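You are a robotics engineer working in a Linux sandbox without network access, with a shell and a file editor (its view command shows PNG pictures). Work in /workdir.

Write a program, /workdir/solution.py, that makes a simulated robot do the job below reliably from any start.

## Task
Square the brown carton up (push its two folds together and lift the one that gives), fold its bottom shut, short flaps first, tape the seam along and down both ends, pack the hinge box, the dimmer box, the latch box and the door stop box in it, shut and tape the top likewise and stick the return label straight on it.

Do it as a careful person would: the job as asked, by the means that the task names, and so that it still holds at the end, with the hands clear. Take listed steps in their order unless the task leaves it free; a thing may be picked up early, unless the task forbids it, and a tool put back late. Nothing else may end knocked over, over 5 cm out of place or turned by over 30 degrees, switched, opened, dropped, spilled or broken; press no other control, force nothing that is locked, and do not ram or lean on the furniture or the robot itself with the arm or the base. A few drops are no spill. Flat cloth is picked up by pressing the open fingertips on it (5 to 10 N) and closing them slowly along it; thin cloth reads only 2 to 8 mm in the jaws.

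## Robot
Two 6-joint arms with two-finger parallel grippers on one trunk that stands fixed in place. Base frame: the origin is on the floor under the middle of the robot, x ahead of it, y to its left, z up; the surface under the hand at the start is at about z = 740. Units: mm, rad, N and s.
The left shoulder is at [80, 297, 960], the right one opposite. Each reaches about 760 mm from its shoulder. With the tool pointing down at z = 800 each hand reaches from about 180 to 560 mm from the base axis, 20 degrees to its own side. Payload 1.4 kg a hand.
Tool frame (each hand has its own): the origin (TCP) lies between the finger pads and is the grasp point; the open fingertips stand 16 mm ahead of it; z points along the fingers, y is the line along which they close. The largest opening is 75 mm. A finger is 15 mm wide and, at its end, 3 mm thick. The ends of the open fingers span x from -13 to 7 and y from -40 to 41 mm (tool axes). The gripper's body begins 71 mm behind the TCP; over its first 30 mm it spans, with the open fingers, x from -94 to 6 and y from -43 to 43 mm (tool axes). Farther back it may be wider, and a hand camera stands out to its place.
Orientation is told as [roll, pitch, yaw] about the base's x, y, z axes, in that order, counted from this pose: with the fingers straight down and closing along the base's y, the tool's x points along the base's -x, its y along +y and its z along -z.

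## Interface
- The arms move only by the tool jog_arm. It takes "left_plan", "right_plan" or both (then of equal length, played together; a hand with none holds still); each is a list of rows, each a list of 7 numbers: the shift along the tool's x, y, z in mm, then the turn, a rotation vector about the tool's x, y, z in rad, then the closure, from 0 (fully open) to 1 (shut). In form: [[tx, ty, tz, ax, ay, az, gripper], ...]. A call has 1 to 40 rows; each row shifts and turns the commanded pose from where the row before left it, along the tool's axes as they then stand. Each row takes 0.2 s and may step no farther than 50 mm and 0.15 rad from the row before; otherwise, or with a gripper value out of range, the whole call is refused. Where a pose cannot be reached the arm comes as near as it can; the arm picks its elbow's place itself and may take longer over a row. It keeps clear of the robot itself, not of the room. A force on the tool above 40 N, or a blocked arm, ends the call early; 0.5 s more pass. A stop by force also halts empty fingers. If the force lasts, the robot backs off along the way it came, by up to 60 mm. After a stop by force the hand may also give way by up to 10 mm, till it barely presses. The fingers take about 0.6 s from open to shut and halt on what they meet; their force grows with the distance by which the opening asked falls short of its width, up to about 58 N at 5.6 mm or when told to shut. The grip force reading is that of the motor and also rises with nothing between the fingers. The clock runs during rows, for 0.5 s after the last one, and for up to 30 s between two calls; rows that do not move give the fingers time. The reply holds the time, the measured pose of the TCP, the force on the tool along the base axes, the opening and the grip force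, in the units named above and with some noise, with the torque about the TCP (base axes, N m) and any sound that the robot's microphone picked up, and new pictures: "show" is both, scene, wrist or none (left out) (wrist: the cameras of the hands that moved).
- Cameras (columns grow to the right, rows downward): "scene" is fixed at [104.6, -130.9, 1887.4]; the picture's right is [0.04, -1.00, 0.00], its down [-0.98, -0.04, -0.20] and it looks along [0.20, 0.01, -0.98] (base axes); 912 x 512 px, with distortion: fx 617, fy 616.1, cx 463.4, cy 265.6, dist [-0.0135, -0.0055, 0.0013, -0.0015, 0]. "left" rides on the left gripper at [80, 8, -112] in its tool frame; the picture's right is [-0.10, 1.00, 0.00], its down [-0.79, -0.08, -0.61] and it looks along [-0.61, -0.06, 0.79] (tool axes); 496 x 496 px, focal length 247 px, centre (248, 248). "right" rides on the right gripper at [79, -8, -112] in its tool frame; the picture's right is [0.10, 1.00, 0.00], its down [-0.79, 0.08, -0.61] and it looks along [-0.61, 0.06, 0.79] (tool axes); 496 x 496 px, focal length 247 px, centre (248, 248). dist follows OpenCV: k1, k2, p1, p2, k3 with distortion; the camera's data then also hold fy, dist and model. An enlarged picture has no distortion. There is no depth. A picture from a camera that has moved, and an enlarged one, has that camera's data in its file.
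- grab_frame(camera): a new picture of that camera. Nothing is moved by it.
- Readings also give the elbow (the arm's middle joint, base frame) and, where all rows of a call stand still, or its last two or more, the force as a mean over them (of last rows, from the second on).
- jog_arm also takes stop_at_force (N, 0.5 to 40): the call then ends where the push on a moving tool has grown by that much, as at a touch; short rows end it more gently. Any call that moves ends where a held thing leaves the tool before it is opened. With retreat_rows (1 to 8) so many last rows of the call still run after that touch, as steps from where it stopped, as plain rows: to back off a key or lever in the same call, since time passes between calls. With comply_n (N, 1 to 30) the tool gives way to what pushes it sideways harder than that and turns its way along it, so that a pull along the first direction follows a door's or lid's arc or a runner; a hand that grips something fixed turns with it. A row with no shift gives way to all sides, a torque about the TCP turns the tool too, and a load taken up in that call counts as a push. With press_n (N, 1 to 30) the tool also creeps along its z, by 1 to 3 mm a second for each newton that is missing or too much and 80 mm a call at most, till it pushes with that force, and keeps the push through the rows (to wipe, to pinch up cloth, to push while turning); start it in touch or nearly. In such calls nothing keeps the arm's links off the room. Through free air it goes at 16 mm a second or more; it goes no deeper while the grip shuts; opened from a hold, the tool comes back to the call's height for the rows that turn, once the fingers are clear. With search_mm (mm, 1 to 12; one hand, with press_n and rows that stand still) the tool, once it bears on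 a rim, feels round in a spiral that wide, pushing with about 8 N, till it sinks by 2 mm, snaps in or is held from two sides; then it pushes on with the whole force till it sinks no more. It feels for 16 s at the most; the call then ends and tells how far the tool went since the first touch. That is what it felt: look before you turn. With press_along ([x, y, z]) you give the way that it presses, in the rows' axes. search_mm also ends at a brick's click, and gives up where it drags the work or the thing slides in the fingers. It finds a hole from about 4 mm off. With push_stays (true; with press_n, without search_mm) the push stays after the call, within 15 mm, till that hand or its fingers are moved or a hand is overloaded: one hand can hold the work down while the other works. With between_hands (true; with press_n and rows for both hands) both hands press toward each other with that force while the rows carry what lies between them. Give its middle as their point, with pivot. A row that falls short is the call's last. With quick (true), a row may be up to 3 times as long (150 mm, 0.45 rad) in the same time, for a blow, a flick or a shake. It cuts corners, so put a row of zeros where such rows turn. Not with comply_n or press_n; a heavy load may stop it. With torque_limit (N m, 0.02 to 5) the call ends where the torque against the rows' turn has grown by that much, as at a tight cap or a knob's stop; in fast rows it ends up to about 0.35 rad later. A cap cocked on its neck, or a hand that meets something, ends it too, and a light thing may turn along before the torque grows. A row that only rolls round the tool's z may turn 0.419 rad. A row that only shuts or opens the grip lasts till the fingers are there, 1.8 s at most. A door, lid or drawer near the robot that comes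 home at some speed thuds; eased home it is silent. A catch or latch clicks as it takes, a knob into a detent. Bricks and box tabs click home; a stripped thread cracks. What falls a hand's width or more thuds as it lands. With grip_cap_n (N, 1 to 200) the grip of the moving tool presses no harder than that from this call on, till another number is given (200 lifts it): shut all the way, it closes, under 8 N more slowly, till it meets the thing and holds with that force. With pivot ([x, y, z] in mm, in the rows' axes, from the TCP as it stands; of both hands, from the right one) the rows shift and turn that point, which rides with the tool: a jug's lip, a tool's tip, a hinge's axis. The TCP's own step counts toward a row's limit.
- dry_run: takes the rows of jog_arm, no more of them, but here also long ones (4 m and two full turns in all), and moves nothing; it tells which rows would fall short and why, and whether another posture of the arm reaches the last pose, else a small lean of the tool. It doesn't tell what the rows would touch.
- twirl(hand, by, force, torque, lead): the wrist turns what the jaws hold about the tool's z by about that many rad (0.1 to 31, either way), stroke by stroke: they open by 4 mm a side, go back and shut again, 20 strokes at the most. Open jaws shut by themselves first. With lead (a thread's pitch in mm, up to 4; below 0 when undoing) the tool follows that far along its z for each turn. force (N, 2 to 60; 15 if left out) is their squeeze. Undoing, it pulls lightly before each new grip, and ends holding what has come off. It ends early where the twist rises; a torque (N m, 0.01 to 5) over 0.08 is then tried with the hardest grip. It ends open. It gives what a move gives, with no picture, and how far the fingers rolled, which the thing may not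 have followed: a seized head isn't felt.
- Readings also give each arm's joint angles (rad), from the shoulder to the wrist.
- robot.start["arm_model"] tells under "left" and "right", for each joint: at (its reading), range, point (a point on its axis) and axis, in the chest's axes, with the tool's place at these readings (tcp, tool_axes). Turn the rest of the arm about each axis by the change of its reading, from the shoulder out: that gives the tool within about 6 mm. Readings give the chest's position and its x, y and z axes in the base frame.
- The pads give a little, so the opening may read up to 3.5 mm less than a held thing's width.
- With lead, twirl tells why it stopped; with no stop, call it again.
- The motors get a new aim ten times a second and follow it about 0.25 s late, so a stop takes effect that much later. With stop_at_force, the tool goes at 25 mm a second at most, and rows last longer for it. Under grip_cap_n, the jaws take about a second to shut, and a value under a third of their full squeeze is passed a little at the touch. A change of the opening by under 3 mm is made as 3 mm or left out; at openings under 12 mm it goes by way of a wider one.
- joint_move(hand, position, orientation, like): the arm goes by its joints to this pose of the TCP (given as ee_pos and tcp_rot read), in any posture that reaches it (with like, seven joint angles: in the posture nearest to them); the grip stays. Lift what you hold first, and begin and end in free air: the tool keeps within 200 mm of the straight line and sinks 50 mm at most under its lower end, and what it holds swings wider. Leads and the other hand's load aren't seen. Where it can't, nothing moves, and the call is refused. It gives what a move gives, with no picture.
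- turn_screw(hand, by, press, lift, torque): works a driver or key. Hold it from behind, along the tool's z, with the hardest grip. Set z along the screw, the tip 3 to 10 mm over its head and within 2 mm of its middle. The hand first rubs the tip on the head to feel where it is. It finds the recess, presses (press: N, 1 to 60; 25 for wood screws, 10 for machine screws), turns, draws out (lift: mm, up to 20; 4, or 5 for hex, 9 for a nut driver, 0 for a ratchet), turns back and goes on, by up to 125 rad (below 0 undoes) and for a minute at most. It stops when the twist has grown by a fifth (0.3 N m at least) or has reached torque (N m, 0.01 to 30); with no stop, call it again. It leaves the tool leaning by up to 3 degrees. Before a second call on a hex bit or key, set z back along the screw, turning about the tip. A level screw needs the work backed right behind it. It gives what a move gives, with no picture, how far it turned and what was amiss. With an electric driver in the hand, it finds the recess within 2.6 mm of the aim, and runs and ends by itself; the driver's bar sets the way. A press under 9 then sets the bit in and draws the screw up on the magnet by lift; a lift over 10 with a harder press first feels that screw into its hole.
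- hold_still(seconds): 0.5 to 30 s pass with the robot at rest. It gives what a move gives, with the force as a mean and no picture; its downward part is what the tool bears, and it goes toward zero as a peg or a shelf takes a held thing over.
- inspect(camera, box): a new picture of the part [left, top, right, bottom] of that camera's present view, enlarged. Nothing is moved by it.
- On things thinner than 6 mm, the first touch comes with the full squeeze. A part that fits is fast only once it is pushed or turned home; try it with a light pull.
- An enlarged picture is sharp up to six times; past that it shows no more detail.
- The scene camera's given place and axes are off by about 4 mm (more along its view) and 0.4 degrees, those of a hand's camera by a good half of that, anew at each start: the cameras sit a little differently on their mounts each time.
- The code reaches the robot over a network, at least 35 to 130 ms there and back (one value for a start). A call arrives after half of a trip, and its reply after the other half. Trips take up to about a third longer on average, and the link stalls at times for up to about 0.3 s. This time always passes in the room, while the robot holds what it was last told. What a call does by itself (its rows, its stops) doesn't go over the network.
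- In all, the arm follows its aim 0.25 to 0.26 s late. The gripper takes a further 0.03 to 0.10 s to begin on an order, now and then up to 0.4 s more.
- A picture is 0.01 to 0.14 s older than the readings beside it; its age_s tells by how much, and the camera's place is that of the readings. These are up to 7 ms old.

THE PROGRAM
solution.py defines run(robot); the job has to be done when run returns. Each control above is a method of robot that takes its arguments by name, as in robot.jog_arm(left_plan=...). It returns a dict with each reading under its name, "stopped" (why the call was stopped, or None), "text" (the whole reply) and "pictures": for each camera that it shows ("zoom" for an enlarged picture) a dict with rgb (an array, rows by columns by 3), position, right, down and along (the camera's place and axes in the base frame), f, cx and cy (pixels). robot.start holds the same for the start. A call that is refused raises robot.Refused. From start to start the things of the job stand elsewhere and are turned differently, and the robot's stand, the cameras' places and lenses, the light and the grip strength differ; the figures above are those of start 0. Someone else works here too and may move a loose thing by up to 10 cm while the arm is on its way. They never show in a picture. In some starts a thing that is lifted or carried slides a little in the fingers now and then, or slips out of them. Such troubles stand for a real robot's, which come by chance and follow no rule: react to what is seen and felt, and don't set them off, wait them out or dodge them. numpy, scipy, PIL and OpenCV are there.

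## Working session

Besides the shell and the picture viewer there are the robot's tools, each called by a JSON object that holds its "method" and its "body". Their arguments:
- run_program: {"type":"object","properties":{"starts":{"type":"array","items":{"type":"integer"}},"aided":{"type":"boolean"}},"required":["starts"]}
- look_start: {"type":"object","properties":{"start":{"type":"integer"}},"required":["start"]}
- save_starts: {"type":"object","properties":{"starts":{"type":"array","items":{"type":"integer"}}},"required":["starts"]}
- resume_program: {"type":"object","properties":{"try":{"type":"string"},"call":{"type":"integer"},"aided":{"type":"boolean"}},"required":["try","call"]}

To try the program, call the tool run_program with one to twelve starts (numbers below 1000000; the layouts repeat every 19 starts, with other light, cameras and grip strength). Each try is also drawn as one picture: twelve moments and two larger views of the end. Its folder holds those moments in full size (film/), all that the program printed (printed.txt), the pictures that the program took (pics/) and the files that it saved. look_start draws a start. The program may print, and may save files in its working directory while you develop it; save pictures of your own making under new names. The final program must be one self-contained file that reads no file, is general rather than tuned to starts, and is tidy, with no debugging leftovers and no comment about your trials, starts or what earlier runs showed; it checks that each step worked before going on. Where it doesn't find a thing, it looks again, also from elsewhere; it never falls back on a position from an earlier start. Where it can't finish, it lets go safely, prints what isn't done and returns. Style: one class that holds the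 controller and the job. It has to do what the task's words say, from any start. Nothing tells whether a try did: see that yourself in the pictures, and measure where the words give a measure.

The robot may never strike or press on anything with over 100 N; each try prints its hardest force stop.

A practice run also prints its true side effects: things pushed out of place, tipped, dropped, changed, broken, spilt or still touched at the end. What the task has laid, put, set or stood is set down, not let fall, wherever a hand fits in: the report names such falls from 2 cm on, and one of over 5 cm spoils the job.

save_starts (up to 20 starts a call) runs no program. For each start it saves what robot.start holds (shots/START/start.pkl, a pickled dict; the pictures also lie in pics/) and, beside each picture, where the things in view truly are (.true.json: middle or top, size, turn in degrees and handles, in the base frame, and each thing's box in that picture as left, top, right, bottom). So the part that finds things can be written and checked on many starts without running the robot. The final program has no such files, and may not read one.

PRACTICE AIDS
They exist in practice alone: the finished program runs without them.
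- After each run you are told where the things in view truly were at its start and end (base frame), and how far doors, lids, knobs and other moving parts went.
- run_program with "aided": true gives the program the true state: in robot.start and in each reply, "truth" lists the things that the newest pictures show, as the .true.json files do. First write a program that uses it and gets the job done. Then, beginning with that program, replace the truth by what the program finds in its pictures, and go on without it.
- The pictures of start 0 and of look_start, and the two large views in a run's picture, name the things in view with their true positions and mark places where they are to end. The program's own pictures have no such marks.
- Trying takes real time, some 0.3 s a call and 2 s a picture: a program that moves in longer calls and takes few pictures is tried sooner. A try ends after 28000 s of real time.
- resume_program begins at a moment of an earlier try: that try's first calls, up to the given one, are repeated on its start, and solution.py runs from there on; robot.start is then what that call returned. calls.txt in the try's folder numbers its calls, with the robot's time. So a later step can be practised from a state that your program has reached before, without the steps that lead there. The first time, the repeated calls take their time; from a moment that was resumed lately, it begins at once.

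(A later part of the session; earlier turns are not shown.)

```bash
cd /workdir && cat src/28_layout* src/30_squaring*
```

```text
    # ---- where the work is done

    def on_table(self, point):
        return cv2.pointPolygonTest(self.table, (float(point[0]), float(point[1])), True)

    @staticmethod
    def best(options, rating, enough):
        """The first option that is rated high enough, or else the best, with its rating."""
        found, top = None, -999.0
        for option in options:
            this = rating(option, top)
            if this > top:
                found, top = option, this
            if top >= enough:
                break
        return found, top

    @staticmethod
    def spots_round(x, y, yaw, xs, ys, yaws=(0,)):
        return [spot_at(x + dx, y + dy, yaw + turn) for dx, dy, turn in sorted(product(xs, ys, yaws), key=lambda d: norm(vec(d) * (1, 1, 3)))]

    def standing_room(self, spot, blocks):
        """How well the standing carton keeps clear of blocks, and stays on the table."""
        foot = Block(spot + 20 * UP, np.r_[2 * Carton.HALF[:2], 16])
        return min(distance(foot.balls(), blocks), 45 + min(self.on_table(corner) for corner in foot.corners()))

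    def plan_spots(self):
        """Spots for folding the flaps, taping, turning over and packing, as the arms need them and the room allows; the hand
        that packs; the lane of the standing carton, and the whole zone that has to be free of boxes."""
        fixed = self.blocks("table", "trunk", "carton", "gun", *BOXES)

        def standing(spot, _=None):
            return self.standing_room(spot, fixed)

        def taping(spot, beat):
            rating = self.standing_room(spot, fixed + self.things["gun"])
            for height in (Carton.ON_FLAPS, Carton.ON_BOTTOM):
                if rating > beat:
                    rating = min(rating, self.plan_stroke(spot + height * UP, Gun.BACKHAND, self.blocks("table", "carton", "gun", *BOXES))[-1])
            return rating

        def lying(spot):
            return Block(spot @ Pose((77, 0, 20)), (188, 247, 40))

        def turning(spot, _):
            return min(standing(spot), distance(vec([(*spot(0, 0, 20), 150)]), fixed), distance(lying(spot).balls(), fixed) + 15)

        self.tape_spot = self.best(self.spots_round(455, -20, 57, range(-45, 61, 15), range(-40, 121, 20), (-6, 0, 6, 12)), taping, 14)[0]
        self.fold_spot = self.best(self.spots_round(425, 5, 22, range(-40, 81, 10), (0, 15)), standing, 22)[0]
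        self.turn_spot = self.best(self.spots_round(405, 85, 18, range(-40, 81, 10), (0, 15, -60)), turning, 22)[0]
        self.packer = min(HANDS, key=lambda hand: max(norm(self.spots[name].p - BASE[hand]) for name in BOXES))
        pack = self.turn_spot if self.packer == "left" else self.best(self.spots_round(405, -85, -18, range(-40, 81, 10), (0, -15)), standing, 22)[0]
        self.pack_spots = pack, pack @ Pose(R=rz(-98 * SIDE[self.packer]))
        self.lane = [Block(spot + 95 * UP, np.r_[2 * Carton.HALF[:2], 190]) for t in np.linspace(0, 1, 5)
                     for spot in (self.tape_spot.toward(self.fold_spot, t), pack.toward(self.pack_spots[1], t))]
        begin, end = self.opening_spots()
        self.zone = self.lane + [lying(self.turn_spot), Block(end + 20 * UP, (250, 230, 40)), Block(spot_at(330, -330, 0) + 20 * UP, (330, 300, 40))] + [
            Carton.flat(self.carton.spot.toward(begin, t)) for t in np.linspace(0, 1, 4)]
    # ---- squaring up

    @staticmethod
    def fold_at(hand, square, lean=0.0, opening=0.0):
        """Where a hand's fingertip meets its fold, from the carton's spot."""
        if hand == "left":
            return vec(0, 116, 13)
        depth = max(9.0, opening * sin(lean))
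        inward = depth * min(sin(lean) / cos(lean), cos(square) / sin(square))
        return vec(0, inward - 117 - 170 * cos(square) - 3.5 * sin(square), 7 + 170 * sin(square) - depth)

    def on_fold(self, hand, spot, square, along, pitch, lean, opening, shift=(0, 0, 0), force=(0, 0, 0)):
        """Shut fingertips behind their fold, or open ones astride it: one on the wall, one on the roof."""
        lean = max(lean, square - 50) if hand == "left" else lean
        point = spot(self.fold_at(hand, square, lean, opening) + (along, 0, 0) + shift)
        R = spot.R @ rx(-SIDE[hand] * lean) @ ry(-pitch) @ DOWN
        self.point[hand] = vec(7, SIDE[hand] * (opening / 2 or -3), 16)
        return Pose(point - R @ self.point[hand], R).pushing(spot.R @ vec(force), point)

    def flat_spot(self):
        """A spot on which both hands get at the flat carton's folds: where it lies, if that will do."""
        spot, around = self.carton.spot, self.blocks("table", "trunk", "carton", *BOXES)
        if self.carton.square > 12 or abs(spot.yaw()) < 21 and -45 < spot.p[1] < 320:
            return spot

        def rating(end, _):
            passed = min(distance(Carton.flat(spot.toward(end, t)).balls(), around) for t in (0.3, 0.6, 1))
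            return min(passed, self.on_table(end(-20, 125, 0)))

        return self.best(self.spots_round(410, 70, -4, range(-40, 81, 20), range(-80, 81, 20), (0, -6, 6)), rating, 25)[0]

    def slide_carton(self):
        """Slide the flat carton round to where it can be opened."""
        start, end = self.carton.spot, self.flat_spot()
        self.guesses = [self.carton.moved(start.toward(end, t)) for t in (0, 0.5)]
        self.slide("carton", start, end, 12, left=[(x, 90, 9) for x in (30, 80, -30)], right=[(x, y, 12) for y in (-230, -180, -130, -80) for x in (30, 100)])

    def opening_spots(self):
        """Where the carton is opened (out from under the trunk) and where it slides to as its right fold rises."""
        spot = self.flat_spot()
        begin = spot + (max(0.0, 352 + 120 * abs(sin(spot.yaw())) - spot.p[0]), 0, 0)
        slides = np.linspace(max(0.0, begin.p[1] - 40), 0, 8)
        around = self.blocks("table", "carton", *BOXES)
        return begin, self.best((begin @ Pose((0, -slide, 0)) for slide in slides),
                                lambda end, _: distance(Block(end + 20 * UP, (272, 247, 16)).balls(), around), 30)[0]

    def reach_folds(self, stages, opening):
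        """Bring the hands before the folds, in styles that have room at some (spot, squareness) stages. Gives their trim."""
        def way(hand, *style):
            ready = self.on_fold(hand, self.carton.spot, self.carton.square, *style, (0, 9, -5) if hand == "left" else (0, -9 - opening / 3, 2 + opening / 8))
            poses = [self.on_fold(hand, spot, min(square, 100) if hand == "left" else square, *style) for spot, square in stages]
            return [ready + 70 * UP, ready] + poses + [poses[-1] + stages[-1][0].R @ vec(0, 14, 8)]

        def styles(along, blocks):
            options = {"left": product([along], (25, 10, 40, 0, -15), (28, 20), [0]),
                       "right": product([along], (35, 22, 48, 8), (24, 30, 18) if opening else (4, 10, -4), [opening])}
            return {h: self.best(options[h], lambda o, beat: self.rate(h, way(h, *o), blocks, o[-1], beat=beat), 7) for h in HANDS}

        def plan(*without):
            return self.best((styles(along, self.blocks("table", "carton", *without)) for along in (0, -18, 18, -30, 34)),
                             lambda found, _: min(found[h][1] for h in HANDS), 7)

        found, room = plan(*BOXES)
        if plan()[1] < min(4, room):
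            self.zone += [Block(pose @ Pose((-40, 0, -40)), (100, 80, 110)) for pose in way(self.packer, *found[self.packer][0])]
            self.make_room()
        found, room = plan()
        self.note("styles", str(found))
        self.need(room > -8, "there is no room at the carton's folds")
        self.style = {h: found[h][0] for h in HANDS}
        self.put_carton(self.approach_carton(**{h: (way(h, *self.style[h])[0], self.style[h][-1]) for h in HANDS}))
        trim = self.settle(**{h: way(h, *self.style[h])[1] for h in HANDS})
        self.move(left=self.aim("left") - 9 * UP, right=self.aim("right") - (2 + opening / 8) * UP, speed=35)
        return trim

    def squeeze(self, spot, square, force, down=0):
        """The hands pushing the folds together. The left one may be down on the table, where it would jam if it slid."""
        toward = unit(self.fold_at("left", square) - self.fold_at("right", square))
        return {"left": self.on_fold("left", spot, square, *self.style["left"], (0, 0, -15 * down), (0, -force * toward[1], -down)),
                "right": self.on_fold("right", spot, square, *self.style["right"], force=force * toward - ramp(square, 70, 90) * 2 * UP)}

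    def span(self):
        return norm(self.at("left")(self.point["left"]) - self.at("right")(self.point["right"]))

    def push_folds(self, trim, *steps):
        for spot, square, *forces in steps:
            self.move(**{h: goal + trim[h] for h, goal in self.squeeze(spot, square, *forces).items()}, speed=35, rest=2)
            self.note("press", square, forces, self.span())
            self.need(self.span() > norm(self.fold_at("left", square) - self.fold_at("right", square)) - 30, "a finger slipped off its fold")

    def raise_fold(self, spot, square, moment, down=0):
        lever = 240 * 170 * sin(square) / norm(self.fold_at("left", square) - self.fold_at("right", square))
        self.firm(**self.squeeze(spot, square, min(16.0, moment / lever), down), cap=4, speed=30,
                  free={"right": spot.R[:, 1]} if square < 35 else {"right": UP} if square > 80 else {})
        self.note("open", square, self.span())
        self.on_track("left", "right", within=50 if square < 35 else 30)  # the hands jump as the creases give

    def break_open(self):
        """Push the flat carton's two folds together, lift the right one till the creases have yielded, and let it spring back."""
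        first, begin = self.carton.square, self.opening_spots()[0]
        trim = self.reach_folds([(self.carton.spot, first), (begin, first), (begin, 50), (begin, 91)], 0)
        spot, begin = self.carton.spot, self.opening_spots()[0]
        self.guesses = [self.carton.moved(begin, square) for square in (2, 20)]
        self.push_folds(trim, (spot, first, 0, 1), (spot, first, 8, 1))
        flat = self.span()
        self.push_folds(trim, (spot, first + 2, 8), *[(begin, first + up, force) for up, force in ((2, 8), (8, 8), (8, 15), (11, 20))])
        for square in np.linspace(first + 16, 31, 3):
            self.raise_fold(begin, square, 520)
        gave = self.span() < flat - 6
        for square in (38, 46, 55, 64, 73, 82, 91) * bool(gave):
            self.raise_fold(begin, square, np.interp(square, (46, 73), (520, 380)))
        self.ease()
        back = [self.squeeze(begin, *step) for step in (((75, 1.5), (60, 1, 0.6), (30, 0, 0.6)) if gave else ((10, 7), (2, 5, 0.6), (2, 0, 0.6)))]
        self.move(**{h: [step[h] for step in back] + [back[-1][h] + begin.R @ vec(0, 9 * SIDE[h], up) for up in (5, 70)] for h in HANDS}, speed=50)
        self.carton = self.carton.moved(begin, 28 if gave else 2)
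        self.need(gave, "the folds did not give")

    def bend_over(self):
        """Push the opened carton up and on past square, so that it springs back to nearly square."""
        def slid(square):
            return begin.toward(end, ramp(square, max(first + 4, 55), 95))

        def press(square, down=0.0, up=0.0):
            return self.on_fold("right", end, square, *self.style["right"], (0, 0, up), (0, 0.2 * down, -down))

        first, begin, end = self.carton.square, self.carton.spot, self.opening_spots()[1]
        trim = self.reach_folds([(slid(square), square) for square in (first, 70, 100, 138)], FORK)
        first, begin = self.carton.square, self.carton.spot
        self.guesses = [self.carton.moved(slid(square + 45), square) for square in (28, 45)] + [self.carton]
        self.push_folds(trim, (begin, first, 0, 1), (begin, first, 1.5, 1))
        for square in np.linspace(first, 100, 9)[1:]:
            self.raise_fold(slid(square), square, 380 * ramp(square, first - 10, first + 35), ramp(square, 54, 36))
        self.ease("left")
        self.go("left", [self.aim("left").ahead(0) + end.R @ vec(0, *step) for step in ((14, 8), (30, 40))])
        self.carton = self.carton.moved(end, 104)
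        self.watch("left", self.carton.pose.p)
        self.ease()
        for square, down in ((108, 4), (116, 3), (124, 2), (131, 1.5), (136, 2), (137, 3)):
            self.firm(right=press(square, down), cap=2.5, rest=2 * (square > 136))
            self.note("bend", square)
        self.ease()
        self.go("right", [press(a, 0.6) for a in range(130, 81, -8)] + [press(76, 0, 8)], speed=60)
        self.go("right", self.raised("right", 45), speed=80)
        self.carton = self.carton.moved(end, 78)
```

```bash
cd /workdir && cat src/00_geometry.py src/05_space.py
```

```text
import re
from contextlib import suppress
from itertools import product

import cv2
import numpy as np
from scipy import sparse
from scipy.optimize import least_squares
from scipy.spatial.distance import cdist
from scipy.spatial.transform import Rotation

HANDS = ("left", "right")
SIDE = {"left": 1, "right": -1}
OTHER = {"left": "right", "right": "left"}
DOWN = np.diag([-1.0, 1.0, -1.0])
UP = np.array([0.0, 0.0, 1.0])
LIMITS = np.array([[-2.58309, 3.01942], [-1.53589, 2.05949], [0.03491, 3.05433],
                   [-1.53589, 1.53589], [0.03491, 3.10669], [-2.05949, 2.05949]])
STIFFNESS = np.array([80.0, 80.0, 80.0, 10.5, 10.5, 10.0])  # N m / rad
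TABLE = 740.0
FORK = 40.0  # the right hand's opening astride the carton's fold
BASE = {hand: np.array([60.0, 300.0 * side, TABLE]) for hand, side in SIDE.items()}  # where an arm's first axis meets the table's plane


def vec(*v):
    return np.array(v[0] if len(v) == 1 else v, float)


def unit(v):
    v = np.asarray(v, float)
    return v / np.linalg.norm(v, axis=-1, keepdims=True)


def norm(v):
    return np.linalg.norm(v, axis=-1)


def rot(v):
    """Rotation matrix of a rotation vector."""
    return cv2.Rodrigues(np.asarray(v, float))[0]


def log(R):
    return Rotation.from_matrix(R).as_rotvec()


def rx(deg):
    return rot([np.radians(deg), 0, 0])


def ry(deg):
    return rot([0, np.radians(deg), 0])


def rz(deg):
    return rot([0, 0, np.radians(deg)])


def sin(deg):
    return np.sin(np.radians(deg))


def cos(deg):
    return np.cos(np.radians(deg))


def heading(v):
    return np.degrees(np.arctan2(v[1], v[0]))


def wrap(deg, period=360.0):
    return (deg + period / 2) % period - period / 2


def ramp(value, low, high):
    return np.clip((value - low) / (high - low), 0, 1)


def axes(z, x=None, y=None):
    """Tool axes with z as given and x (or y) as near as can be to the one given."""
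    z = unit(z)
    if x is None:
        x = np.cross(y, z)
    x = unit(vec(x) - z * np.dot(x, z))
    return np.column_stack([x, np.cross(z, x), z])


def pointing(bearing, dip, roll=0.0):
    """Tool axes with the fingers toward a bearing, dipped below the level and rolled (0: camera underneath)."""
    return rz(bearing) @ ry(dip - 90) @ DOWN @ rz(roll)


class Pose:
    """A rigid placement: origin p and axes R. As a hand's goal it may hold a push (force, and torque about p)."""

    def __init__(self, p=(0, 0, 0), R=np.eye(3), push=np.zeros(6)):
        self.p, self.R, self.push = vec(p), vec(R), push

    def __call__(self, *points):
        return vec(*points) @ self.R.T + self.p

    def __matmul__(self, other):
        return Pose(self(other.p), self.R @ other.R)

    def __add__(self, shift):
        return Pose(self.p + vec(shift), self.R, self.push)

    def __sub__(self, shift):
        return self + -vec(shift)

    def inv(self):
        return Pose(-self.R.T @ self.p, self.R.T)

    def ahead(self, mm):
        return Pose(self(0, 0, mm), self.R)

    def pushing(self, force, point=None):
        lever = np.zeros(3) if point is None else (vec(point) - self.p) / 1000
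        return Pose(self.p, self.R, self.push + np.r_[force, np.cross(lever, force)])

    def toward(self, other, t):
        return Pose(self.p + t * (other.p - self.p), self.R @ rot(t * log(self.R.T @ other.R)),
                    self.push + t * (other.push - self.push))

    def yaw(self):
        return heading(self.R[:, 0])

    def off(self, other, length):
        """How far a thing of some half length lies from another placement."""
        return max(norm(self(x, 0, 0) - other(x, 0, 0)) for x in (-length, length))


def tip_at(point, R):
    """The tool's pose with its fingertips at a point."""
    return Pose(point, R).ahead(-16)


def forward(hand, q):
    """The tool's pose at these joint angles."""
    s = SIDE[hand]
    fore = q[1] + q[2] - np.pi / 2
    pitch = fore + q[3]
    r = 20 + 264 * np.sin(q[1]) + 245 * np.cos(fore) + 60 * np.sin(fore) + 74 * np.cos(pitch)
    z = 264 * np.cos(q[1]) - 245 * np.sin(fore) + 60 * np.cos(fore) - 74 * np.sin(pitch)
    base = rot([0, 0, -s * q[0]])
    R = base @ rot([0, pitch - np.pi / 2, 0]) @ rot([s * (q[4] - np.pi / 2), 0, 0]) @ DOWN @ rot([0, 0, -s * q[5]])
    return Pose(vec(60, 300 * s, 960) + base @ vec(r, 0, z) + R @ vec(44, 0, 166.25), R)


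def inverse(hand, pose):
    """Joint angles for a tool pose, and the least room to a limit in degrees (below 0: out of reach)."""
    s = SIDE[hand]
    d = pose(-44, 0, -166.25) - vec(60, 300 * s, 960)
    azimuth = np.arctan2(d[1], d[0])
    local = rot([0, 0, -azimuth]) @ pose.R
    pitch = np.arctan2(-local[2, 2], local[0, 2])
    pitch += 2 * np.pi * (pitch < -2.0)
    lean = np.arcsin(np.clip(local[1, 2], -1, 1))
    u, v = np.hypot(d[0], d[1]) - 20 - 74 * np.cos(pitch), d[2] + 74 * np.sin(pitch)
    upper, fore, span = 264.0, np.hypot(245, 60), np.hypot(u, v)
    bend = np.arccos(np.clip((span ** 2 - upper ** 2 - fore ** 2) / (2 * upper * fore), -1, 1))
    shoulder = np.arctan2(u, v) - np.arctan2(fore * np.sin(bend), upper + fore * np.cos(bend))
    elbow = bend + np.arctan2(60, 245)
    rest = (rot([0, pitch - np.pi / 2, 0]) @ rot([lean, 0, 0]) @ DOWN).T @ local
    q = vec(-s * azimuth, shoulder, elbow, pitch - shoulder - elbow + np.pi / 2, np.pi / 2 + s * lean,
            -s * np.arctan2(rest[1, 0], rest[0, 0]))
    room = np.degrees(np.minimum(q - LIMITS[:, 0], LIMITS[:, 1] - q)).min()
    return q, min(room, upper + fore - span)


def jacobian(hand, q):
    """Tool speed (m) and spin for each joint's speed."""
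    a = forward(hand, q)
    columns = []
    for step in np.eye(6) * 1e-5:
        b = forward(hand, q + step)
        spin = b.R @ a.R.T
        columns.append(np.r_[(b.p - a.p) / 1000, spin[2, 1], spin[0, 2], spin[1, 0]] / 1e-5)
    return np.column_stack(columns)


class Failed(Exception):
    """A step of the job could not be done."""



class Block:
    """A box-shaped body: the pose of its middle, its size and, if it is to be known by that, its colour."""

    def __init__(self, pose, size, colour=""):
        self.pose, self.size, self.colour = pose, vec(size), colour

    def corners(self):
        return self.pose(vec(list(product((-0.5, 0.5), repeat=3))) * self.size)

    def balls(self, radius=8.0, step=22.0):
        """Balls that fill it."""
        radius = min(radius, self.size.min() / 2)
        grid = product(*[np.linspace(radius - s / 2, s / 2 - radius, int(np.ceil((s - 2 * radius) / step)) + 1) for s in self.size])
        return placed(self.pose, vec([(*point, radius) for point in grid]))


def chain(a, b, count):
    """Balls (x, y, z, radius) in a row."""
    return np.linspace(a, b, count)


FINGER = np.vstack([chain((4, 1.5, 13, 3), (3, 3, -6, 4), 4), chain((-5, 1.5, 13, 3), (-17, 3, -6, 4), 4),
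                    chain((1, 5, -16, 6), (-3, 11, -50, 11), 4), chain((-28, 5, -16, 6), (-84, 11, -52, 11), 6),
                    chain((-18, 8, -32, 9), (-44, 11, -50, 11), 2)])
PALM = np.vstack([chain((-80, y, -76, 19), (0, y, -76, 19), 4) for y in (-28, 0, 28)]
                 + [chain((-44, 0, -108, 31), (-44, 0, -166, 34), 3), chain((0, 0, -122, 9), (66, 0, -122, 9), 5),
                    [(89, 0, -122, 23)]])


def placed(pose, balls):
    return np.c_[pose(balls[:, :3]), balls[:, 3]]


def arm_balls(hand, q, opening, held=None):
    """Balls that cover the fingers, the hand, the arm and what it holds."""
    tool = forward(hand, q)
    finger = FINGER + (0, opening / 2, 0, 0)
    out, up = vec(np.cos(q[0]), -SIDE[hand] * np.sin(q[0]), 0), vec(0, 0, 1)
    fore = q[1] + q[2] - np.pi / 2
    along, over = [(out * np.cos(a) - up * np.sin(a)) for a in (fore + q[3], fore + q[3] - np.pi / 2)]
    shoulder = vec(60, 300 * SIDE[hand], 960) + 20 * out
    elbow = shoulder + 264 * (out * np.sin(q[1]) + up * np.cos(q[1]))
    wrist = tool(-44, 0, -166.25)
    joint = wrist - 74 * along
    return np.vstack([placed(tool, np.vstack([finger, finger * (1, -1, 1, 1), PALM] + ([] if held is None else [held]))),
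                      [np.r_[wrist + 50 * over, 42], np.r_[wrist - 40 * along + 35 * over, 32]],
                      chain(np.r_[joint, 42], np.r_[joint - 245 * (out * np.cos(fore) - up * np.sin(fore)), 44], 6),
                      chain(np.r_[elbow, 52], np.r_[0.5 * (elbow + shoulder), 46], 3)])


def distance(balls, blocks):
    """The least gap between balls and blocks."""
    if not blocks:
        return 999.0
    local = (balls[None, :, :3] - vec([b.pose.p for b in blocks])[:, None]) @ vec([b.pose.R for b in blocks])
    beyond = np.abs(local) - vec([b.size for b in blocks])[:, None] / 2
    return (norm(np.maximum(beyond, 0)) + np.minimum(beyond.max(2), 0) - balls[:, 3]).min()


def ball_distance(a, b):
    return (cdist(a[:, :3], b[:, :3]) - a[:, 3:] - b[:, 3]).min()


def spot_at(x, y, yaw):
    """A place on the table."""
    return Pose((x, y, TABLE), rz(yaw))


def table_grid(xs, ys):
    return np.stack(np.meshgrid(xs, ys, TABLE), -1)[:, :, 0]


class Carton:
    """The carton on a spot of the table, standing with its middle at some height or (without one) lying with its upper
    end toward the robot. It is square at 90 degrees. Its own axes: x across, y along the seam, z toward the upper end.
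    Walls and flaps are counted +y, -y (short), +x, -x (long); a flap's angle tells how far it is folded in."""

    WIDTH, LENGTH, BOARD, FLAP, SHORT, LONG = 170.0, 240.0, 3.5, 85.0, 47.0, 50.5
    HALF = vec(WIDTH / 2 + BOARD, LENGTH / 2 + BOARD, LONG + BOARD / 2)
    ON_FLAPS, ON_BOTTOM = LONG + FLAP, HALF[2]
    SET = 0.56  # the share of its folding that a flap keeps when it is let go

    def __init__(self, spot, height=None, square=90.0, upper=(0, 0, 0, 0), lower=(0, 0, 0, 0)):
        self.spot, self.height, self.square, self.upper, self.lower = spot, height, square, vec(upper), vec(lower)
        if height is None:
            self.pose = spot @ Pose(vec(0, -self.WIDTH * cos(square), 2 * self.BOARD + self.WIDTH * sin(square)) / 2, ry(-90))
        else:
            self.pose = spot + height * UP

    def moved(self, spot, square=None):
        return Carton(spot, self.height, square or self.square, self.upper, self.lower)

    def sprung(self):
        """The carton when its upper flaps are let go without tape."""
        return Carton(self.spot, self.height, self.square, np.minimum(self.upper, (80, 80, 50, 50)), self.lower)

    @staticmethod
    def flat(spot):
        """The room that it takes while it lies flat."""
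        return Block(spot @ Pose((0, -85, 20)), (250, 400, 40))

    def wall(self, k):
        """The pose of a wall's middle (x outward), its width and half its height."""
        side, board = 1 - 2 * (k % 2), Pose((self.BOARD / 2, 0, 0))
        if k < 2:
            return self.pose @ Pose((0, side * self.LENGTH / 2, 0), rz(self.square - 90 + side * 90)) @ board, self.WIDTH, self.SHORT
        middle = side * self.WIDTH / 2 * vec(sin(self.square), -cos(self.square), 0)
        return self.pose @ Pose(middle, rz(90 - side * 90)) @ board, self.LENGTH, self.LONG

    def flap(self, k, end=1, angle=None):
        """The pose of a flap's hinge: x out of its outer face, z from the hinge to its edge."""
        wall, _, half = self.wall(k)
        angle = (self.upper if end > 0 else self.lower)[k] if angle is None else angle
        return wall @ Pose((0, 0, end * half), rx(90 - 90 * end) @ ry(-angle))

    def blocks(self):
        """The four walls, the upper flaps and the lower flaps."""
        walls = [self.wall(k) for k in range(4)]
        return ([Block(pose, (self.BOARD, width, 2 * half), "card") for pose, width, half in walls]
                + [Block(self.flap(k, end).ahead(self.FLAP / 2), (self.BOARD, 160 if k < 2 else 240, self.FLAP), "card")
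                   for end in (1, -1) for k in range(4)])


def on_handle(back, tilt, roll, lean=0):
    """A pose of the tool across the tape gun's handle."""
    return Pose((-back, 34, abs(lean) / 7 - 3), rx(lean) @ ry(-tilt) @ rz(roll) @ DOWN)


class Gun:
    """The tape gun. Its frame lies in the roller: x away from the handle, y to the roll's side, z up when it lies."""

    ROLLER = 12.0
    LYING = Pose((105, -60, 29))  # from the spot under its roll
    FOREHAND, BACKHAND = LYING @ on_handle(205, 25, 0), LYING @ on_handle(184, 15, 180)
    GRASPS = [on_handle(*style, lean) for lean in (0, 25, -25, 40, -40, 50, -50)
              for style in ((205, 25, 0), (184, 15, 180), (198, 34, 0), (205, 43, 0), (184, -5, 180), (195, -25, 180))]
    BALLS = np.vstack([chain((-280, 34, 0, 16), (-176, 34, 0, 16), 6), chain((0, 0, -16, 13), (0, 0, 16, 13), 3), [(-35, 20, 0, 27)],
                       [(-107 + 27 * cos(a), 60 + 27 * sin(a), 0, 29) for a in range(0, 360, 60)]])

    @staticmethod
    def blocks(place):
        return [Block(place @ Pose((-230, 34, 0)), (128, 24, 30)), Block(place @ Pose((-26, 14, 0)), (76, 52, 54))] + [
            Block(place @ Pose((-107, 60, 0), rz(turn)), (104, 43, 58)) for turn in (0, 45, 90, 135)]

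    @staticmethod
    def parts(place):
        """The handle, the tape on its way to the roller, the roll and its hub, as they look."""
        return [Block(place @ Pose((-229, 34, 0)), (128, 24, 30), "red"), Block(place @ Pose((-34, 39, 0), rz(-62)), (102, 1, 48), "tape")] + [
            Block(place @ Pose((-105, 60, 0), rz(turn)), (across, across * 0.158, height), colour)
            for across, height, colour in ((106, 48, "tape"), (71, 49, "red")) for turn in range(0, 180, 18)]

    @staticmethod
    def upright(tilt):
        """Its axes when it is drawn along +y with the handle leaning ahead."""
        return rx(-tilt) @ vec((0, 0, -1), (0, -1, 0), (-1, 0, 0))


class Shape:
    """How a thing looks, what room it takes and how it is carried, all from its spot on the table. Its patch (colour, height
    and size) gives it away, and it is gripped across its first part."""

    def __init__(self, looks, patch, yaws, room=None, balls=None, weight=1.5, middle=(0, 0, 15), squeeze=22):
        self.looks, self.patch, self.yaws, self.room = looks, patch, yaws, room or looks
        self.balls = looks[0].balls(14) if balls is None else balls
        self.width, self.weight, self.middle, self.squeeze = looks[0].size[1], weight, middle, squeeze

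    def parts(self, spot):
        return [Block(spot @ b.pose, b.size, b.colour) for b in self.looks]

    def blocks(self, spot):
        return [Block(spot @ b.pose, b.size) for b in self.room]


def box_shapes(size, colour):
    """A box lying flat, on its side and on its end."""
    return [Shape([Block(Pose((0, 0, size[c] / 2)), (size[a], size[b], size[c]), colour)], (colour, size[c] / 2, 70), range(0, 180, 36))
            for a, b, c in ((0, 1, 2), (0, 2, 1), (1, 2, 0))]


def leaflet(thickness):
    """The propped-up leaflet. Its foot lies in shade and tells nothing."""
    foot = Pose((-67, 0, 0), ry(26.8))
    return [Block(foot @ Pose((thickness / 2, 0, 148.5)), (thickness, 420, 297), "white"), Block(foot.ahead(28), (4, 424, 60))]


BOXES = {"hinge box": box_shapes((95, 52, 28), "blue"), "dimmer box": box_shapes((100, 54, 38), "green"),
         "latch box": box_shapes((90, 45, 32), "red"), "door stop box": box_shapes((85, 50, 34), "yellow")}
LABEL = Block(Pose((0, 0, 75)), (114, 76, 1), "white")
SHAPES = {"leaflet": [Shape(leaflet(1), ("white", 133, 200), (0, -30, 30), leaflet(40))],
          "gun": [Shape(Gun.parts(Gun.LYING), ("tape", 30, 110), range(0, 360, 45), Gun.blocks(Gun.LYING),
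                        placed(Gun.LYING, Gun.BALLS), 3.4, (-20, -15, 29), 200)],
          "label": [Shape([LABEL, Block(Pose((26, 0, 37)), (118, 120, 74))], ("white", 75, 90), (0, -30, 30))], **BOXES,
          "carton": [Shape(Carton(Pose(), None, 2).blocks(), ("card", 5, 220), (0, -30, 30))]}
```

```bash
cd /workdir && cat src/10_motion.py src/12_planning.py
```

```text
class Job:
    """The controller of the two arms and the packing job."""

    def __init__(self, robot):
        self.robot = robot
        self.last = robot.start
        self.offset = {h: np.zeros(6) for h in HANDS}
        self.lens_error = {c: Pose() for c in HANDS + ("scene",)}
        self.scene = View("scene", robot.start["pictures"]["scene"])
        self.lens = {h: View(h, robot.start["pictures"][h]) for h in HANDS}
        self.mount = {h: self.read(h).inv() @ self.lens[h].told for h in HANDS}
        self.sent = {h: self.read(h) for h in HANDS}
        self.goal = dict(self.sent)
        self.load = {h: None for h in HANDS}
        self.grip = {h: 0.0 for h in HANDS}
        self.held = {h: None for h in HANDS}
        self.carried = {h: None for h in HANDS}
        self.hold, self.adrift = {}, set()
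        self.extra = {h: np.zeros(3) for h in HANDS}
        self.point = {h: vec(0, 0, 16) for h in HANDS}
        self.things, self.spots, self.shape, self.grey, self.homes = {}, {}, {}, {}, {}
        self.carton, self.guesses, self.seen_at = None, [], None

    def call(self, control, **arguments):
        try:
            return getattr(self.robot, control)(**arguments)
        except self.robot.Refused as refusal:
            raise Failed("the robot refused a call (%s)" % refusal)

    # ---- poses: "read" is what the motors tell, all others are corrected by the joint offsets

    def read(self, hand):
        return Pose(self.last[hand + "_ee_pos"], Rotation.from_euler("xyz", self.last[hand + "_tcp_rot"]).as_matrix() @ DOWN)

    def corrected(self, hand, pose):
        return forward(hand, inverse(hand, pose)[0] + self.offset[hand])

    def at(self, hand):
        return self.corrected(hand, self.read(hand))

    def aim(self, hand):
        return self.goal[hand]

    def give(self, hand, pose):
        """How far the soft joints yield to the pose's push and to the weight in the hand."""
        push = pose.push
        if self.load[hand] is not None:
            weight, middle = self.load[hand]
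            push = pose.pushing((0, 0, weight), pose(middle)).push
        return jacobian(hand, inverse(hand, pose)[0]).T @ push / STIFFNESS if push.any() else np.zeros(6)

    def spring(self, hand, point):
        """The arm's stiffness (N/mm, a matrix) at a point that rides with the tool."""
        pose = self.aim(hand).ahead(0)
        J = vec([pose.pushing(f, point).push for f in np.eye(3)]) @ jacobian(hand, inverse(hand, pose)[0])
        return np.linalg.inv(1000 * (J / STIFFNESS) @ J.T + 0.3 * np.eye(3))

    def room(self, hand, pose):
        """Least distance to a joint limit (degrees) or to the end of the reach (mm)."""
        q, room = inverse(hand, pose)
        q = q - self.offset[hand]
        return min(room + 3 * (room > 3), np.degrees(np.minimum(q - LIMITS[:, 0], LIMITS[:, 1] - q)).min())

    def force(self, hand):
        return vec(self.last[hand + "_force"])

    def width(self, hand):
        return float(self.last[hand + "_grip_width"])

    # ---- motion

    def command(self, hand, pose):
        """What the motors must be told for the hand to come to a pose."""
        q = inverse(hand, pose)[0] - self.offset[hand] + self.give(hand, pose)
        return forward(hand, np.clip(q, LIMITS[:, 0] + 0.005, LIMITS[:, 1] - 0.005))

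    def regain(self, hand):
        """After a stop, the pose that the rows count from is only roughly known. A move by the joints sets it anew."""
        goal = self.at(hand)
        pose = self.command(hand, goal)
        with suppress(Failed):
            self.last = self.call("joint_move", hand=hand, position=pose.p.tolist(), like=list(self.last[hand + "_joint angles"]),
                                  orientation=Rotation.from_matrix(pose.R @ DOWN).as_euler("xyz").tolist())
            self.sent[hand], self.goal[hand] = pose, goal
            self.adrift.discard(hand)

    def row(self, hand, pose, closure):
        """The row that leads from the pose last sent to this one."""
        self.goal[hand], self.grip[hand] = pose, closure
        step = self.sent[hand].inv() @ self.command(hand, pose)
        shift, turn = step.p, log(step.R)
        scale = 1 / max(1.0, norm(shift) / 49.5, norm(turn) / 0.149)
        self.sent[hand] = self.sent[hand] @ Pose(shift * scale, rot(turn * scale))
        return [round(float(v), 6) for v in np.r_[shift * scale, turn * scale, closure]]

    def play(self, plans, **options):
        """Play lists of (pose, closure), one a row. Returns False if the motion was stopped or fell short."""
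        count, first = max(len(plan) for plan in plans.values()), 0
        while first < count:
            rows, passed = {hand: [] for hand in plans}, {hand: [] for hand in plans}
            for (hand, plan), i in product(plans.items(), range(first, min(count, first + 40))):
                rows[hand].append(self.row(hand, *plan[min(i, len(plan) - 1)]))
                passed[hand].append((self.sent[hand], self.goal[hand]))
            before = {hand: self.read(hand) for hand in HANDS}
            self.last = self.call("jog_arm", **{hand + "_plan": rows[hand] for hand in plans}, **options)
            short = dict(re.findall(r"(left|right) hand out of reach[^:]*: row (\d+)", self.last["text"]))
            if not self.last["stopped"] and not short:
                first += 40
                continue
            stopped, self.adrift = self.last["stopped"] or "", set(HANDS)
            pressing = {h: self.goal[h] for h in HANDS if h not in plans and self.goal[h].push.any()}
            for hand in HANDS:
                if stopped or hand in short:
                    self.sent[hand], self.goal[hand] = self.read(hand) if hand in plans else before[hand], self.at(hand)
                elif hand in plans:
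                    self.sent[hand], self.goal[hand] = passed[hand][int(short[OTHER[hand]]) - 1]
            self.need(not stopped or "held thing left" in stopped, "a hand met too much resistance")
            if stopped and pressing:
                self.move(**pressing)
            slip = re.search(r"row (\d+).*held thing left", stopped)
            if not slip or any(self.held[hand] is not None for hand in plans):
                return False
            first += max(1, int(slip[1]))  # card that yields between the fingers is no lost load
        return True

    def move(self, left=None, right=None, speed=150.0, spin=35.0, grip=None, rest=0, joints=False, **options):
        """Move through poses on straight lines (or by the joints), at mm/s and degrees/s."""
        ways = {h: w if isinstance(w, list) else [w] for h, w in (("left", left), ("right", right)) if w is not None}
        now = {h: self.aim(h) for h in ways}
        closure = {h: self.grip[h] if grip is None else grip.get(h, self.grip[h]) if isinstance(grip, dict) else grip for h in ways}
        plans = {h: [] for h in ways}
        for i in range(max(len(w) for w in ways.values())):
            goal = {h: w[min(i, len(w) - 1)] for h, w in ways.items()}
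            seconds = 0.0
            for h in ways:
                probe = [self.between(h, now[h], goal[h], t, joints) for t in np.linspace(0, 1, 7 if joints else 2)]
                seconds = max(seconds, norm(goal[h].push[:3] - now[h].push[:3]) / 10)
                for a, b in zip(probe, probe[1:]):
                    part = max(norm(b.p - a.p) / speed, np.degrees(norm(log(a.R.T @ b.R))) / spin)
                    seconds = max(seconds, part * (len(probe) - 1))
            count = max(1, int(np.ceil(seconds / 0.2 - 0.05)))
            for h in ways:
                plans[h] += [(self.between(h, now[h], goal[h], k / count, joints), closure[h]) for k in range(1, count + 1)]
            now = goal
        return self.play({h: plan + plan[-1:] * rest for h, plan in plans.items()}, **options)

    @staticmethod
    def between(hand, a, b, t, joints):
        if not joints:
            return a.toward(b, t)
        pose = forward(hand, (1 - t) * inverse(hand, a)[0] + t * inverse(hand, b)[0])
        return Pose(pose.p, pose.R, a.push + t * (b.push - a.push))

    def go(self, hand, way, **options):
        return self.move(**{hand: way}, **options)

    def jaws(self, hand, opening, rest=3, **options):
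        """Set the opening in mm."""
        return self.go(hand, self.aim(hand), grip=float(np.clip(1 - opening / 75, 0, 1)), rest=rest, **options)

    def settle(self, within=0.8, tries=3, **goals):
        """Move to poses in free air, and take out what the joints' friction leaves over."""
        sent = dict(goals)
        self.move(**sent, speed=60, rest=1)
        for _ in range(tries):
            misses = {h: goals[h].p - self.at(h).p for h in goals}
            if max(norm(m) for m in misses.values()) < within:
                break
            sent = {h: sent[h] + 0.8 * np.clip(misses[h], -8, 8) for h in goals}
            self.move(**sent, speed=60, rest=1)
        return {h: sent[h].p - goals[h].p for h in goals}

    def firm(self, cap=7.0, free=None, **options):
        """One short move in contact. What it falls short by adds to the push of the next, which makes the arms stiff.
        Along a hand's free direction the push stays as given."""
        goals = {h: options.pop(h) for h in HANDS if h in options}
        pushed = {h: g.pushing(self.extra[h], g(self.point[h])) for h, g in goals.items()}
        done = self.move(**pushed, **{"speed": 60, **options})
        for hand, goal in goals.items():
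            point = goal(self.point[hand])
            keep = np.eye(3) - (np.outer(free[hand], free[hand]) if free and hand in free else 0)
            more = keep @ self.spring(hand, point) @ keep @ (point - self.at(hand)(self.point[hand]))
            extra = self.extra[hand] + 0.6 * more
            self.extra[hand] = extra * min(1.0, cap / (norm(extra) + 1e-6))
        return done

    def resting(self, hand):
        """The hand's goal, shifted sideways to where its fingertips have come to rest."""
        aim = self.aim(hand).ahead(0)
        return aim + (self.at(hand)(0, 0, 16) - aim(0, 0, 16)) * (1, 1, 0)

    def ease(self, *hands):
        for hand in hands or HANDS:
            self.extra[hand] = np.zeros(3)

    @staticmethod
    def need(condition, trouble):
        if not condition:
            raise Failed(trouble)

    def miss(self, hand):
        """From where the hand's working point should be to where it is."""
        return self.at(hand)(self.point[hand]) - self.aim(hand)(self.point[hand])

    def on_track(self, *hands, within=18.0):
        for hand in hands:
            self.need(norm(self.miss(hand)) < within, "the %s hand was held back" % hand)
    # ---- keeping clear of things

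    def blocks(self, *without):
        found = {"table": [Block(Pose((0, 0, TABLE - 50)), (4000, 4000, 100))],
                 "trunk": [Block(Pose((-20, 0, 885)), (360, 820, 30)), Block(Pose((-50, 0, 1400)), (70, 70, 1000)),
                           *[Block(Pose(base + 205 * UP), (90, 80, 90)) for base in BASE.values()]],
                 "carton": self.carton.blocks() if self.carton else [], **self.things}
        return [block for name, blocks in found.items() if name not in without for block in blocks]

    def balls(self, hand, pose=None, opening=None):
        q = pose if isinstance(pose, np.ndarray) else inverse(hand, pose or self.aim(hand))[0]
        if opening is None:
            opening = max(self.width(hand), 75 * (1 - self.grip[hand]))
        return arm_balls(hand, q, opening, self.held[hand])

    def rate(self, hand, way, blocks, opening=None, other=None, touching=0, enough=15.0, beat=-999.0):
        """The least of joint room (degrees) and clearance (mm) along a way. Blocks may be given pose by pose."""
        worst = enough
        for pose in way:
            worst = min(worst, self.room(hand, pose))
            if worst <= beat:
                return worst
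        for i, pose in enumerate(way):
            balls = self.balls(hand, pose, opening)
            if touching:
                balls = balls[norm(balls[:, :3] - pose(0, 0, 16)) > touching]
            worst = min(worst, distance(balls, blocks[i] if isinstance(blocks[0], list) else blocks),
                        999 if other is None else ball_distance(balls, other) - 18)
            if worst <= beat:
                break
        return worst

    def choose(self, hand, make, options, blocks, opening=None, other=None, touching=0, enough=15.0, least=0.0, what="the work"):
        """The first of the options whose way is rated high enough, or else the best."""
        option, rating = self.best(options, lambda o, beat: self.rate(hand, make(*o), blocks, opening, other, touching, enough, beat), enough)
        self.need(rating >= least, "the %s hand has no room for %s" % (hand, what))
        return option

    def raised(self, hand, up, pose=None):
        """The hand's pose with the fingertips higher up, pitched outward as far as the reach asks."""
        pose = pose or self.aim(hand)
        across = unit(np.cross(pose.p - BASE[hand], UP))
        poses = (tip_at(pose(0, 0, 16) + up * UP, rot(across * np.radians(pitch)) @ pose.R) for pitch in range(0, 46, 3))
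        return self.best(poses, lambda p, _: self.room(hand, p), 5)[0]

    def way_up(self, hand, grasp, opening, blocks):
        """The shift that takes a hand up from a grasp, straight if there is room for that, and its rating."""
        shifts = [rz(bearing) @ vec(out, 0, up) for out, up in ((0, 65), (25, 60), (45, 48), (55, 32)) for bearing in range(0, 360, 20 if out else 360)]
        other = self.balls(OTHER[hand])
        there = self.rate(hand, [grasp], blocks, opening, other)
        return self.best(shifts, lambda shift, beat: self.rate(hand, [grasp + t * shift for t in (1, 0.6, 0.3)], blocks, opening, other, 0, there, beat),
                         min(0, there - 3))

    def route(self, hand, goal, blocks, opening=None):
        """Joint angles to pass through on a free way to the goal (two random trees, then short cuts)."""
        other = self.balls(OTHER[hand])
        ends = [inverse(hand, pose)[0] for pose in (self.aim(hand), goal)]
        low, high = LIMITS[:, 0] + self.offset[hand] + 0.04, LIMITS[:, 1] + self.offset[hand] - 0.04

        def gap(balls):
            return min(distance(balls, blocks), ball_distance(balls, other) - 18)

        end_balls = [self.balls(hand, q, opening) for q in ends]
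        end_gaps = [gap(balls) - 2 for balls in end_balls]

        def free(a, b):
            t = 0.0
            while t < 1:
                balls = self.balls(hand, a + t * (b - a), opening)
                needed = min([20.0] + [g + 0.1 * norm(balls - e).max() for g, e in zip(end_gaps, end_balls)])
                spare = gap(balls) - needed
                if spare < 0:
                    return False
                t += (0.8 * spare + 6) / (100 * norm(self.balls(hand, a + (t + 0.01) * (b - a), opening) - balls).max() + 1e-6)
            return True

        if free(*ends):
            return ends[1:]
        random = np.random.default_rng(0)
        trees = [[[q]] for q in ends]
        for attempt in range(1500):
            own, far = trees[attempt % 2], trees[1 - attempt % 2]
            wish = ends[0] + random.uniform(0, 1, 6) * (ends[1] - ends[0]) + random.normal(0, 0.3 + attempt / 2000, 6)
            branch = min(own, key=lambda b: norm(b[-1] - wish))
            step = np.clip(wish, low, high) - branch[-1]
            q = branch[-1] + step * min(1.0, random.uniform(0.1, 0.9) / norm(step))
            if not free(q, branch[-1]):
                continue
            own.append(branch + [q])
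            meeting = min(far, key=lambda b: norm(b[-1] - q))
            if free(q, meeting[-1]):
                path = (own[-1] + meeting[::-1])[::1 - 2 * (attempt % 2)]
                for _ in range(40):
                    i, j = sorted(random.choice(len(path) - 1, 2, replace=False))
                    a, b = [path[k] + random.uniform() * (path[k + 1] - path[k]) for k in (i, j)]
                    if free(a, b):
                        path = path[:i + 1] + [a, b] + path[j + 1:]
                corners = [0]
                while corners[-1] < len(path) - 1:
                    i = corners[-1]
                    corners.append(next(j for j in range(len(path) - 1, i, -1) if j == i + 1 or free(path[i], path[j])))
                return [path[i] for i in corners[1:]]
        raise Failed("no free way for the %s arm" % hand)

    def travel(self, hand, goal, opening=None, blocks=None, speed=220.0):
        """Bring a hand to a pose through free air, around what stands in the way."""
        if goal.off(self.aim(hand), 100) < 0.5 and (opening is None or abs(1 - opening / 75 - self.grip[hand]) < 0.01):
            return
        if hand in self.adrift:
            self.regain(hand)
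        widest = None if opening is None else max(opening, self.width(hand))
        way = [forward(hand, q) for q in self.route(hand, goal, self.blocks() if blocks is None else blocks, widest)]
        if not self.go(hand, [pose for pose in way for _ in range(2)], joints=True, speed=speed, spin=40,
                       grip=None if opening is None else 1 - opening / 75):
            raise Failed("the %s arm was stopped on its way" % hand)

    def travel_both(self, **goals):
        """Bring hands to their (pose, opening), in an order in which neither is in the other's way."""
        gaps = {h: ball_distance(self.balls(h, *goals[h]), self.balls(OTHER[h])) for h in goals}
        first = max(goals, key=gaps.get)
        if gaps[first] < 35:
            self.watch(OTHER[first], self.carton.pose.p)
        for hand in sorted(goals, key=gaps.get, reverse=True):
            self.travel(hand, *goals[hand])

    def approach_carton(self, **goals):
        """Bring hands to their (pose, opening) at the carton, and see that it is still where it was. Gives it as seen from there."""
        self.travel_both(**goals)
        was = self.carton
        self.need(self.find_carton() < 14, "the carton was moved")
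        seen = self.carton
        self.put_carton(was)
        self.travel_both(**goals)
        return seen

    def watch(self, hand, point, turn=0, facing=None):
        """Take a hand out of the way, with its camera turned to a point: from the side that a wall is facing, or else so
        that the scene camera sees the point too."""
        side, eye = SIDE[hand], self.scene.pose.p
        sight = [Block(Pose(point + t * (eye - point), axes(eye - point, x=(1, 0, 0))), (330 * (1 - t), 330 * (1 - t), 150)) for t in (0.1, 0.25, 0.4, 0.55)]
        blocks, other = self.blocks(), self.balls(OTHER[hand])

        def pose(height, azimuth, radius, roll):
            wrist = vec(60, 300 * side, height) + rz(side * (azimuth + turn)) @ vec(radius, 0, 0)
            aim = unit(point - wrist)
            return Pose(wrist, pointing(heading(aim), -np.degrees(np.arcsin(aim[2])), side * roll)) @ Pose((44, 0, 166))

        def rating(goal, beat):
            if self.rate(hand, [goal], blocks, 75, other, enough=40, beat=5) <= 5 or distance(self.balls(hand, goal, 75), blocks) < 30:
                return -900.0
            return distance(self.balls(hand, goal, 75), sight) if facing is None else unit((goal @ self.mount[hand]).p - point) @ facing - 0.45

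        places = ((1170, 1110), (5, 25, -15, 50), (250, 320, 200)) if facing is None else ((1100, 1030), (0, 12), (300, 450, 520, 550))
        goal, found = self.best((pose(*o) for o in product(*places, (0, 45, -45))), rating, 0)
        if found > -900 and norm(goal.p - self.aim(hand).p) > 25:
            self.travel(hand, goal, 75)
```

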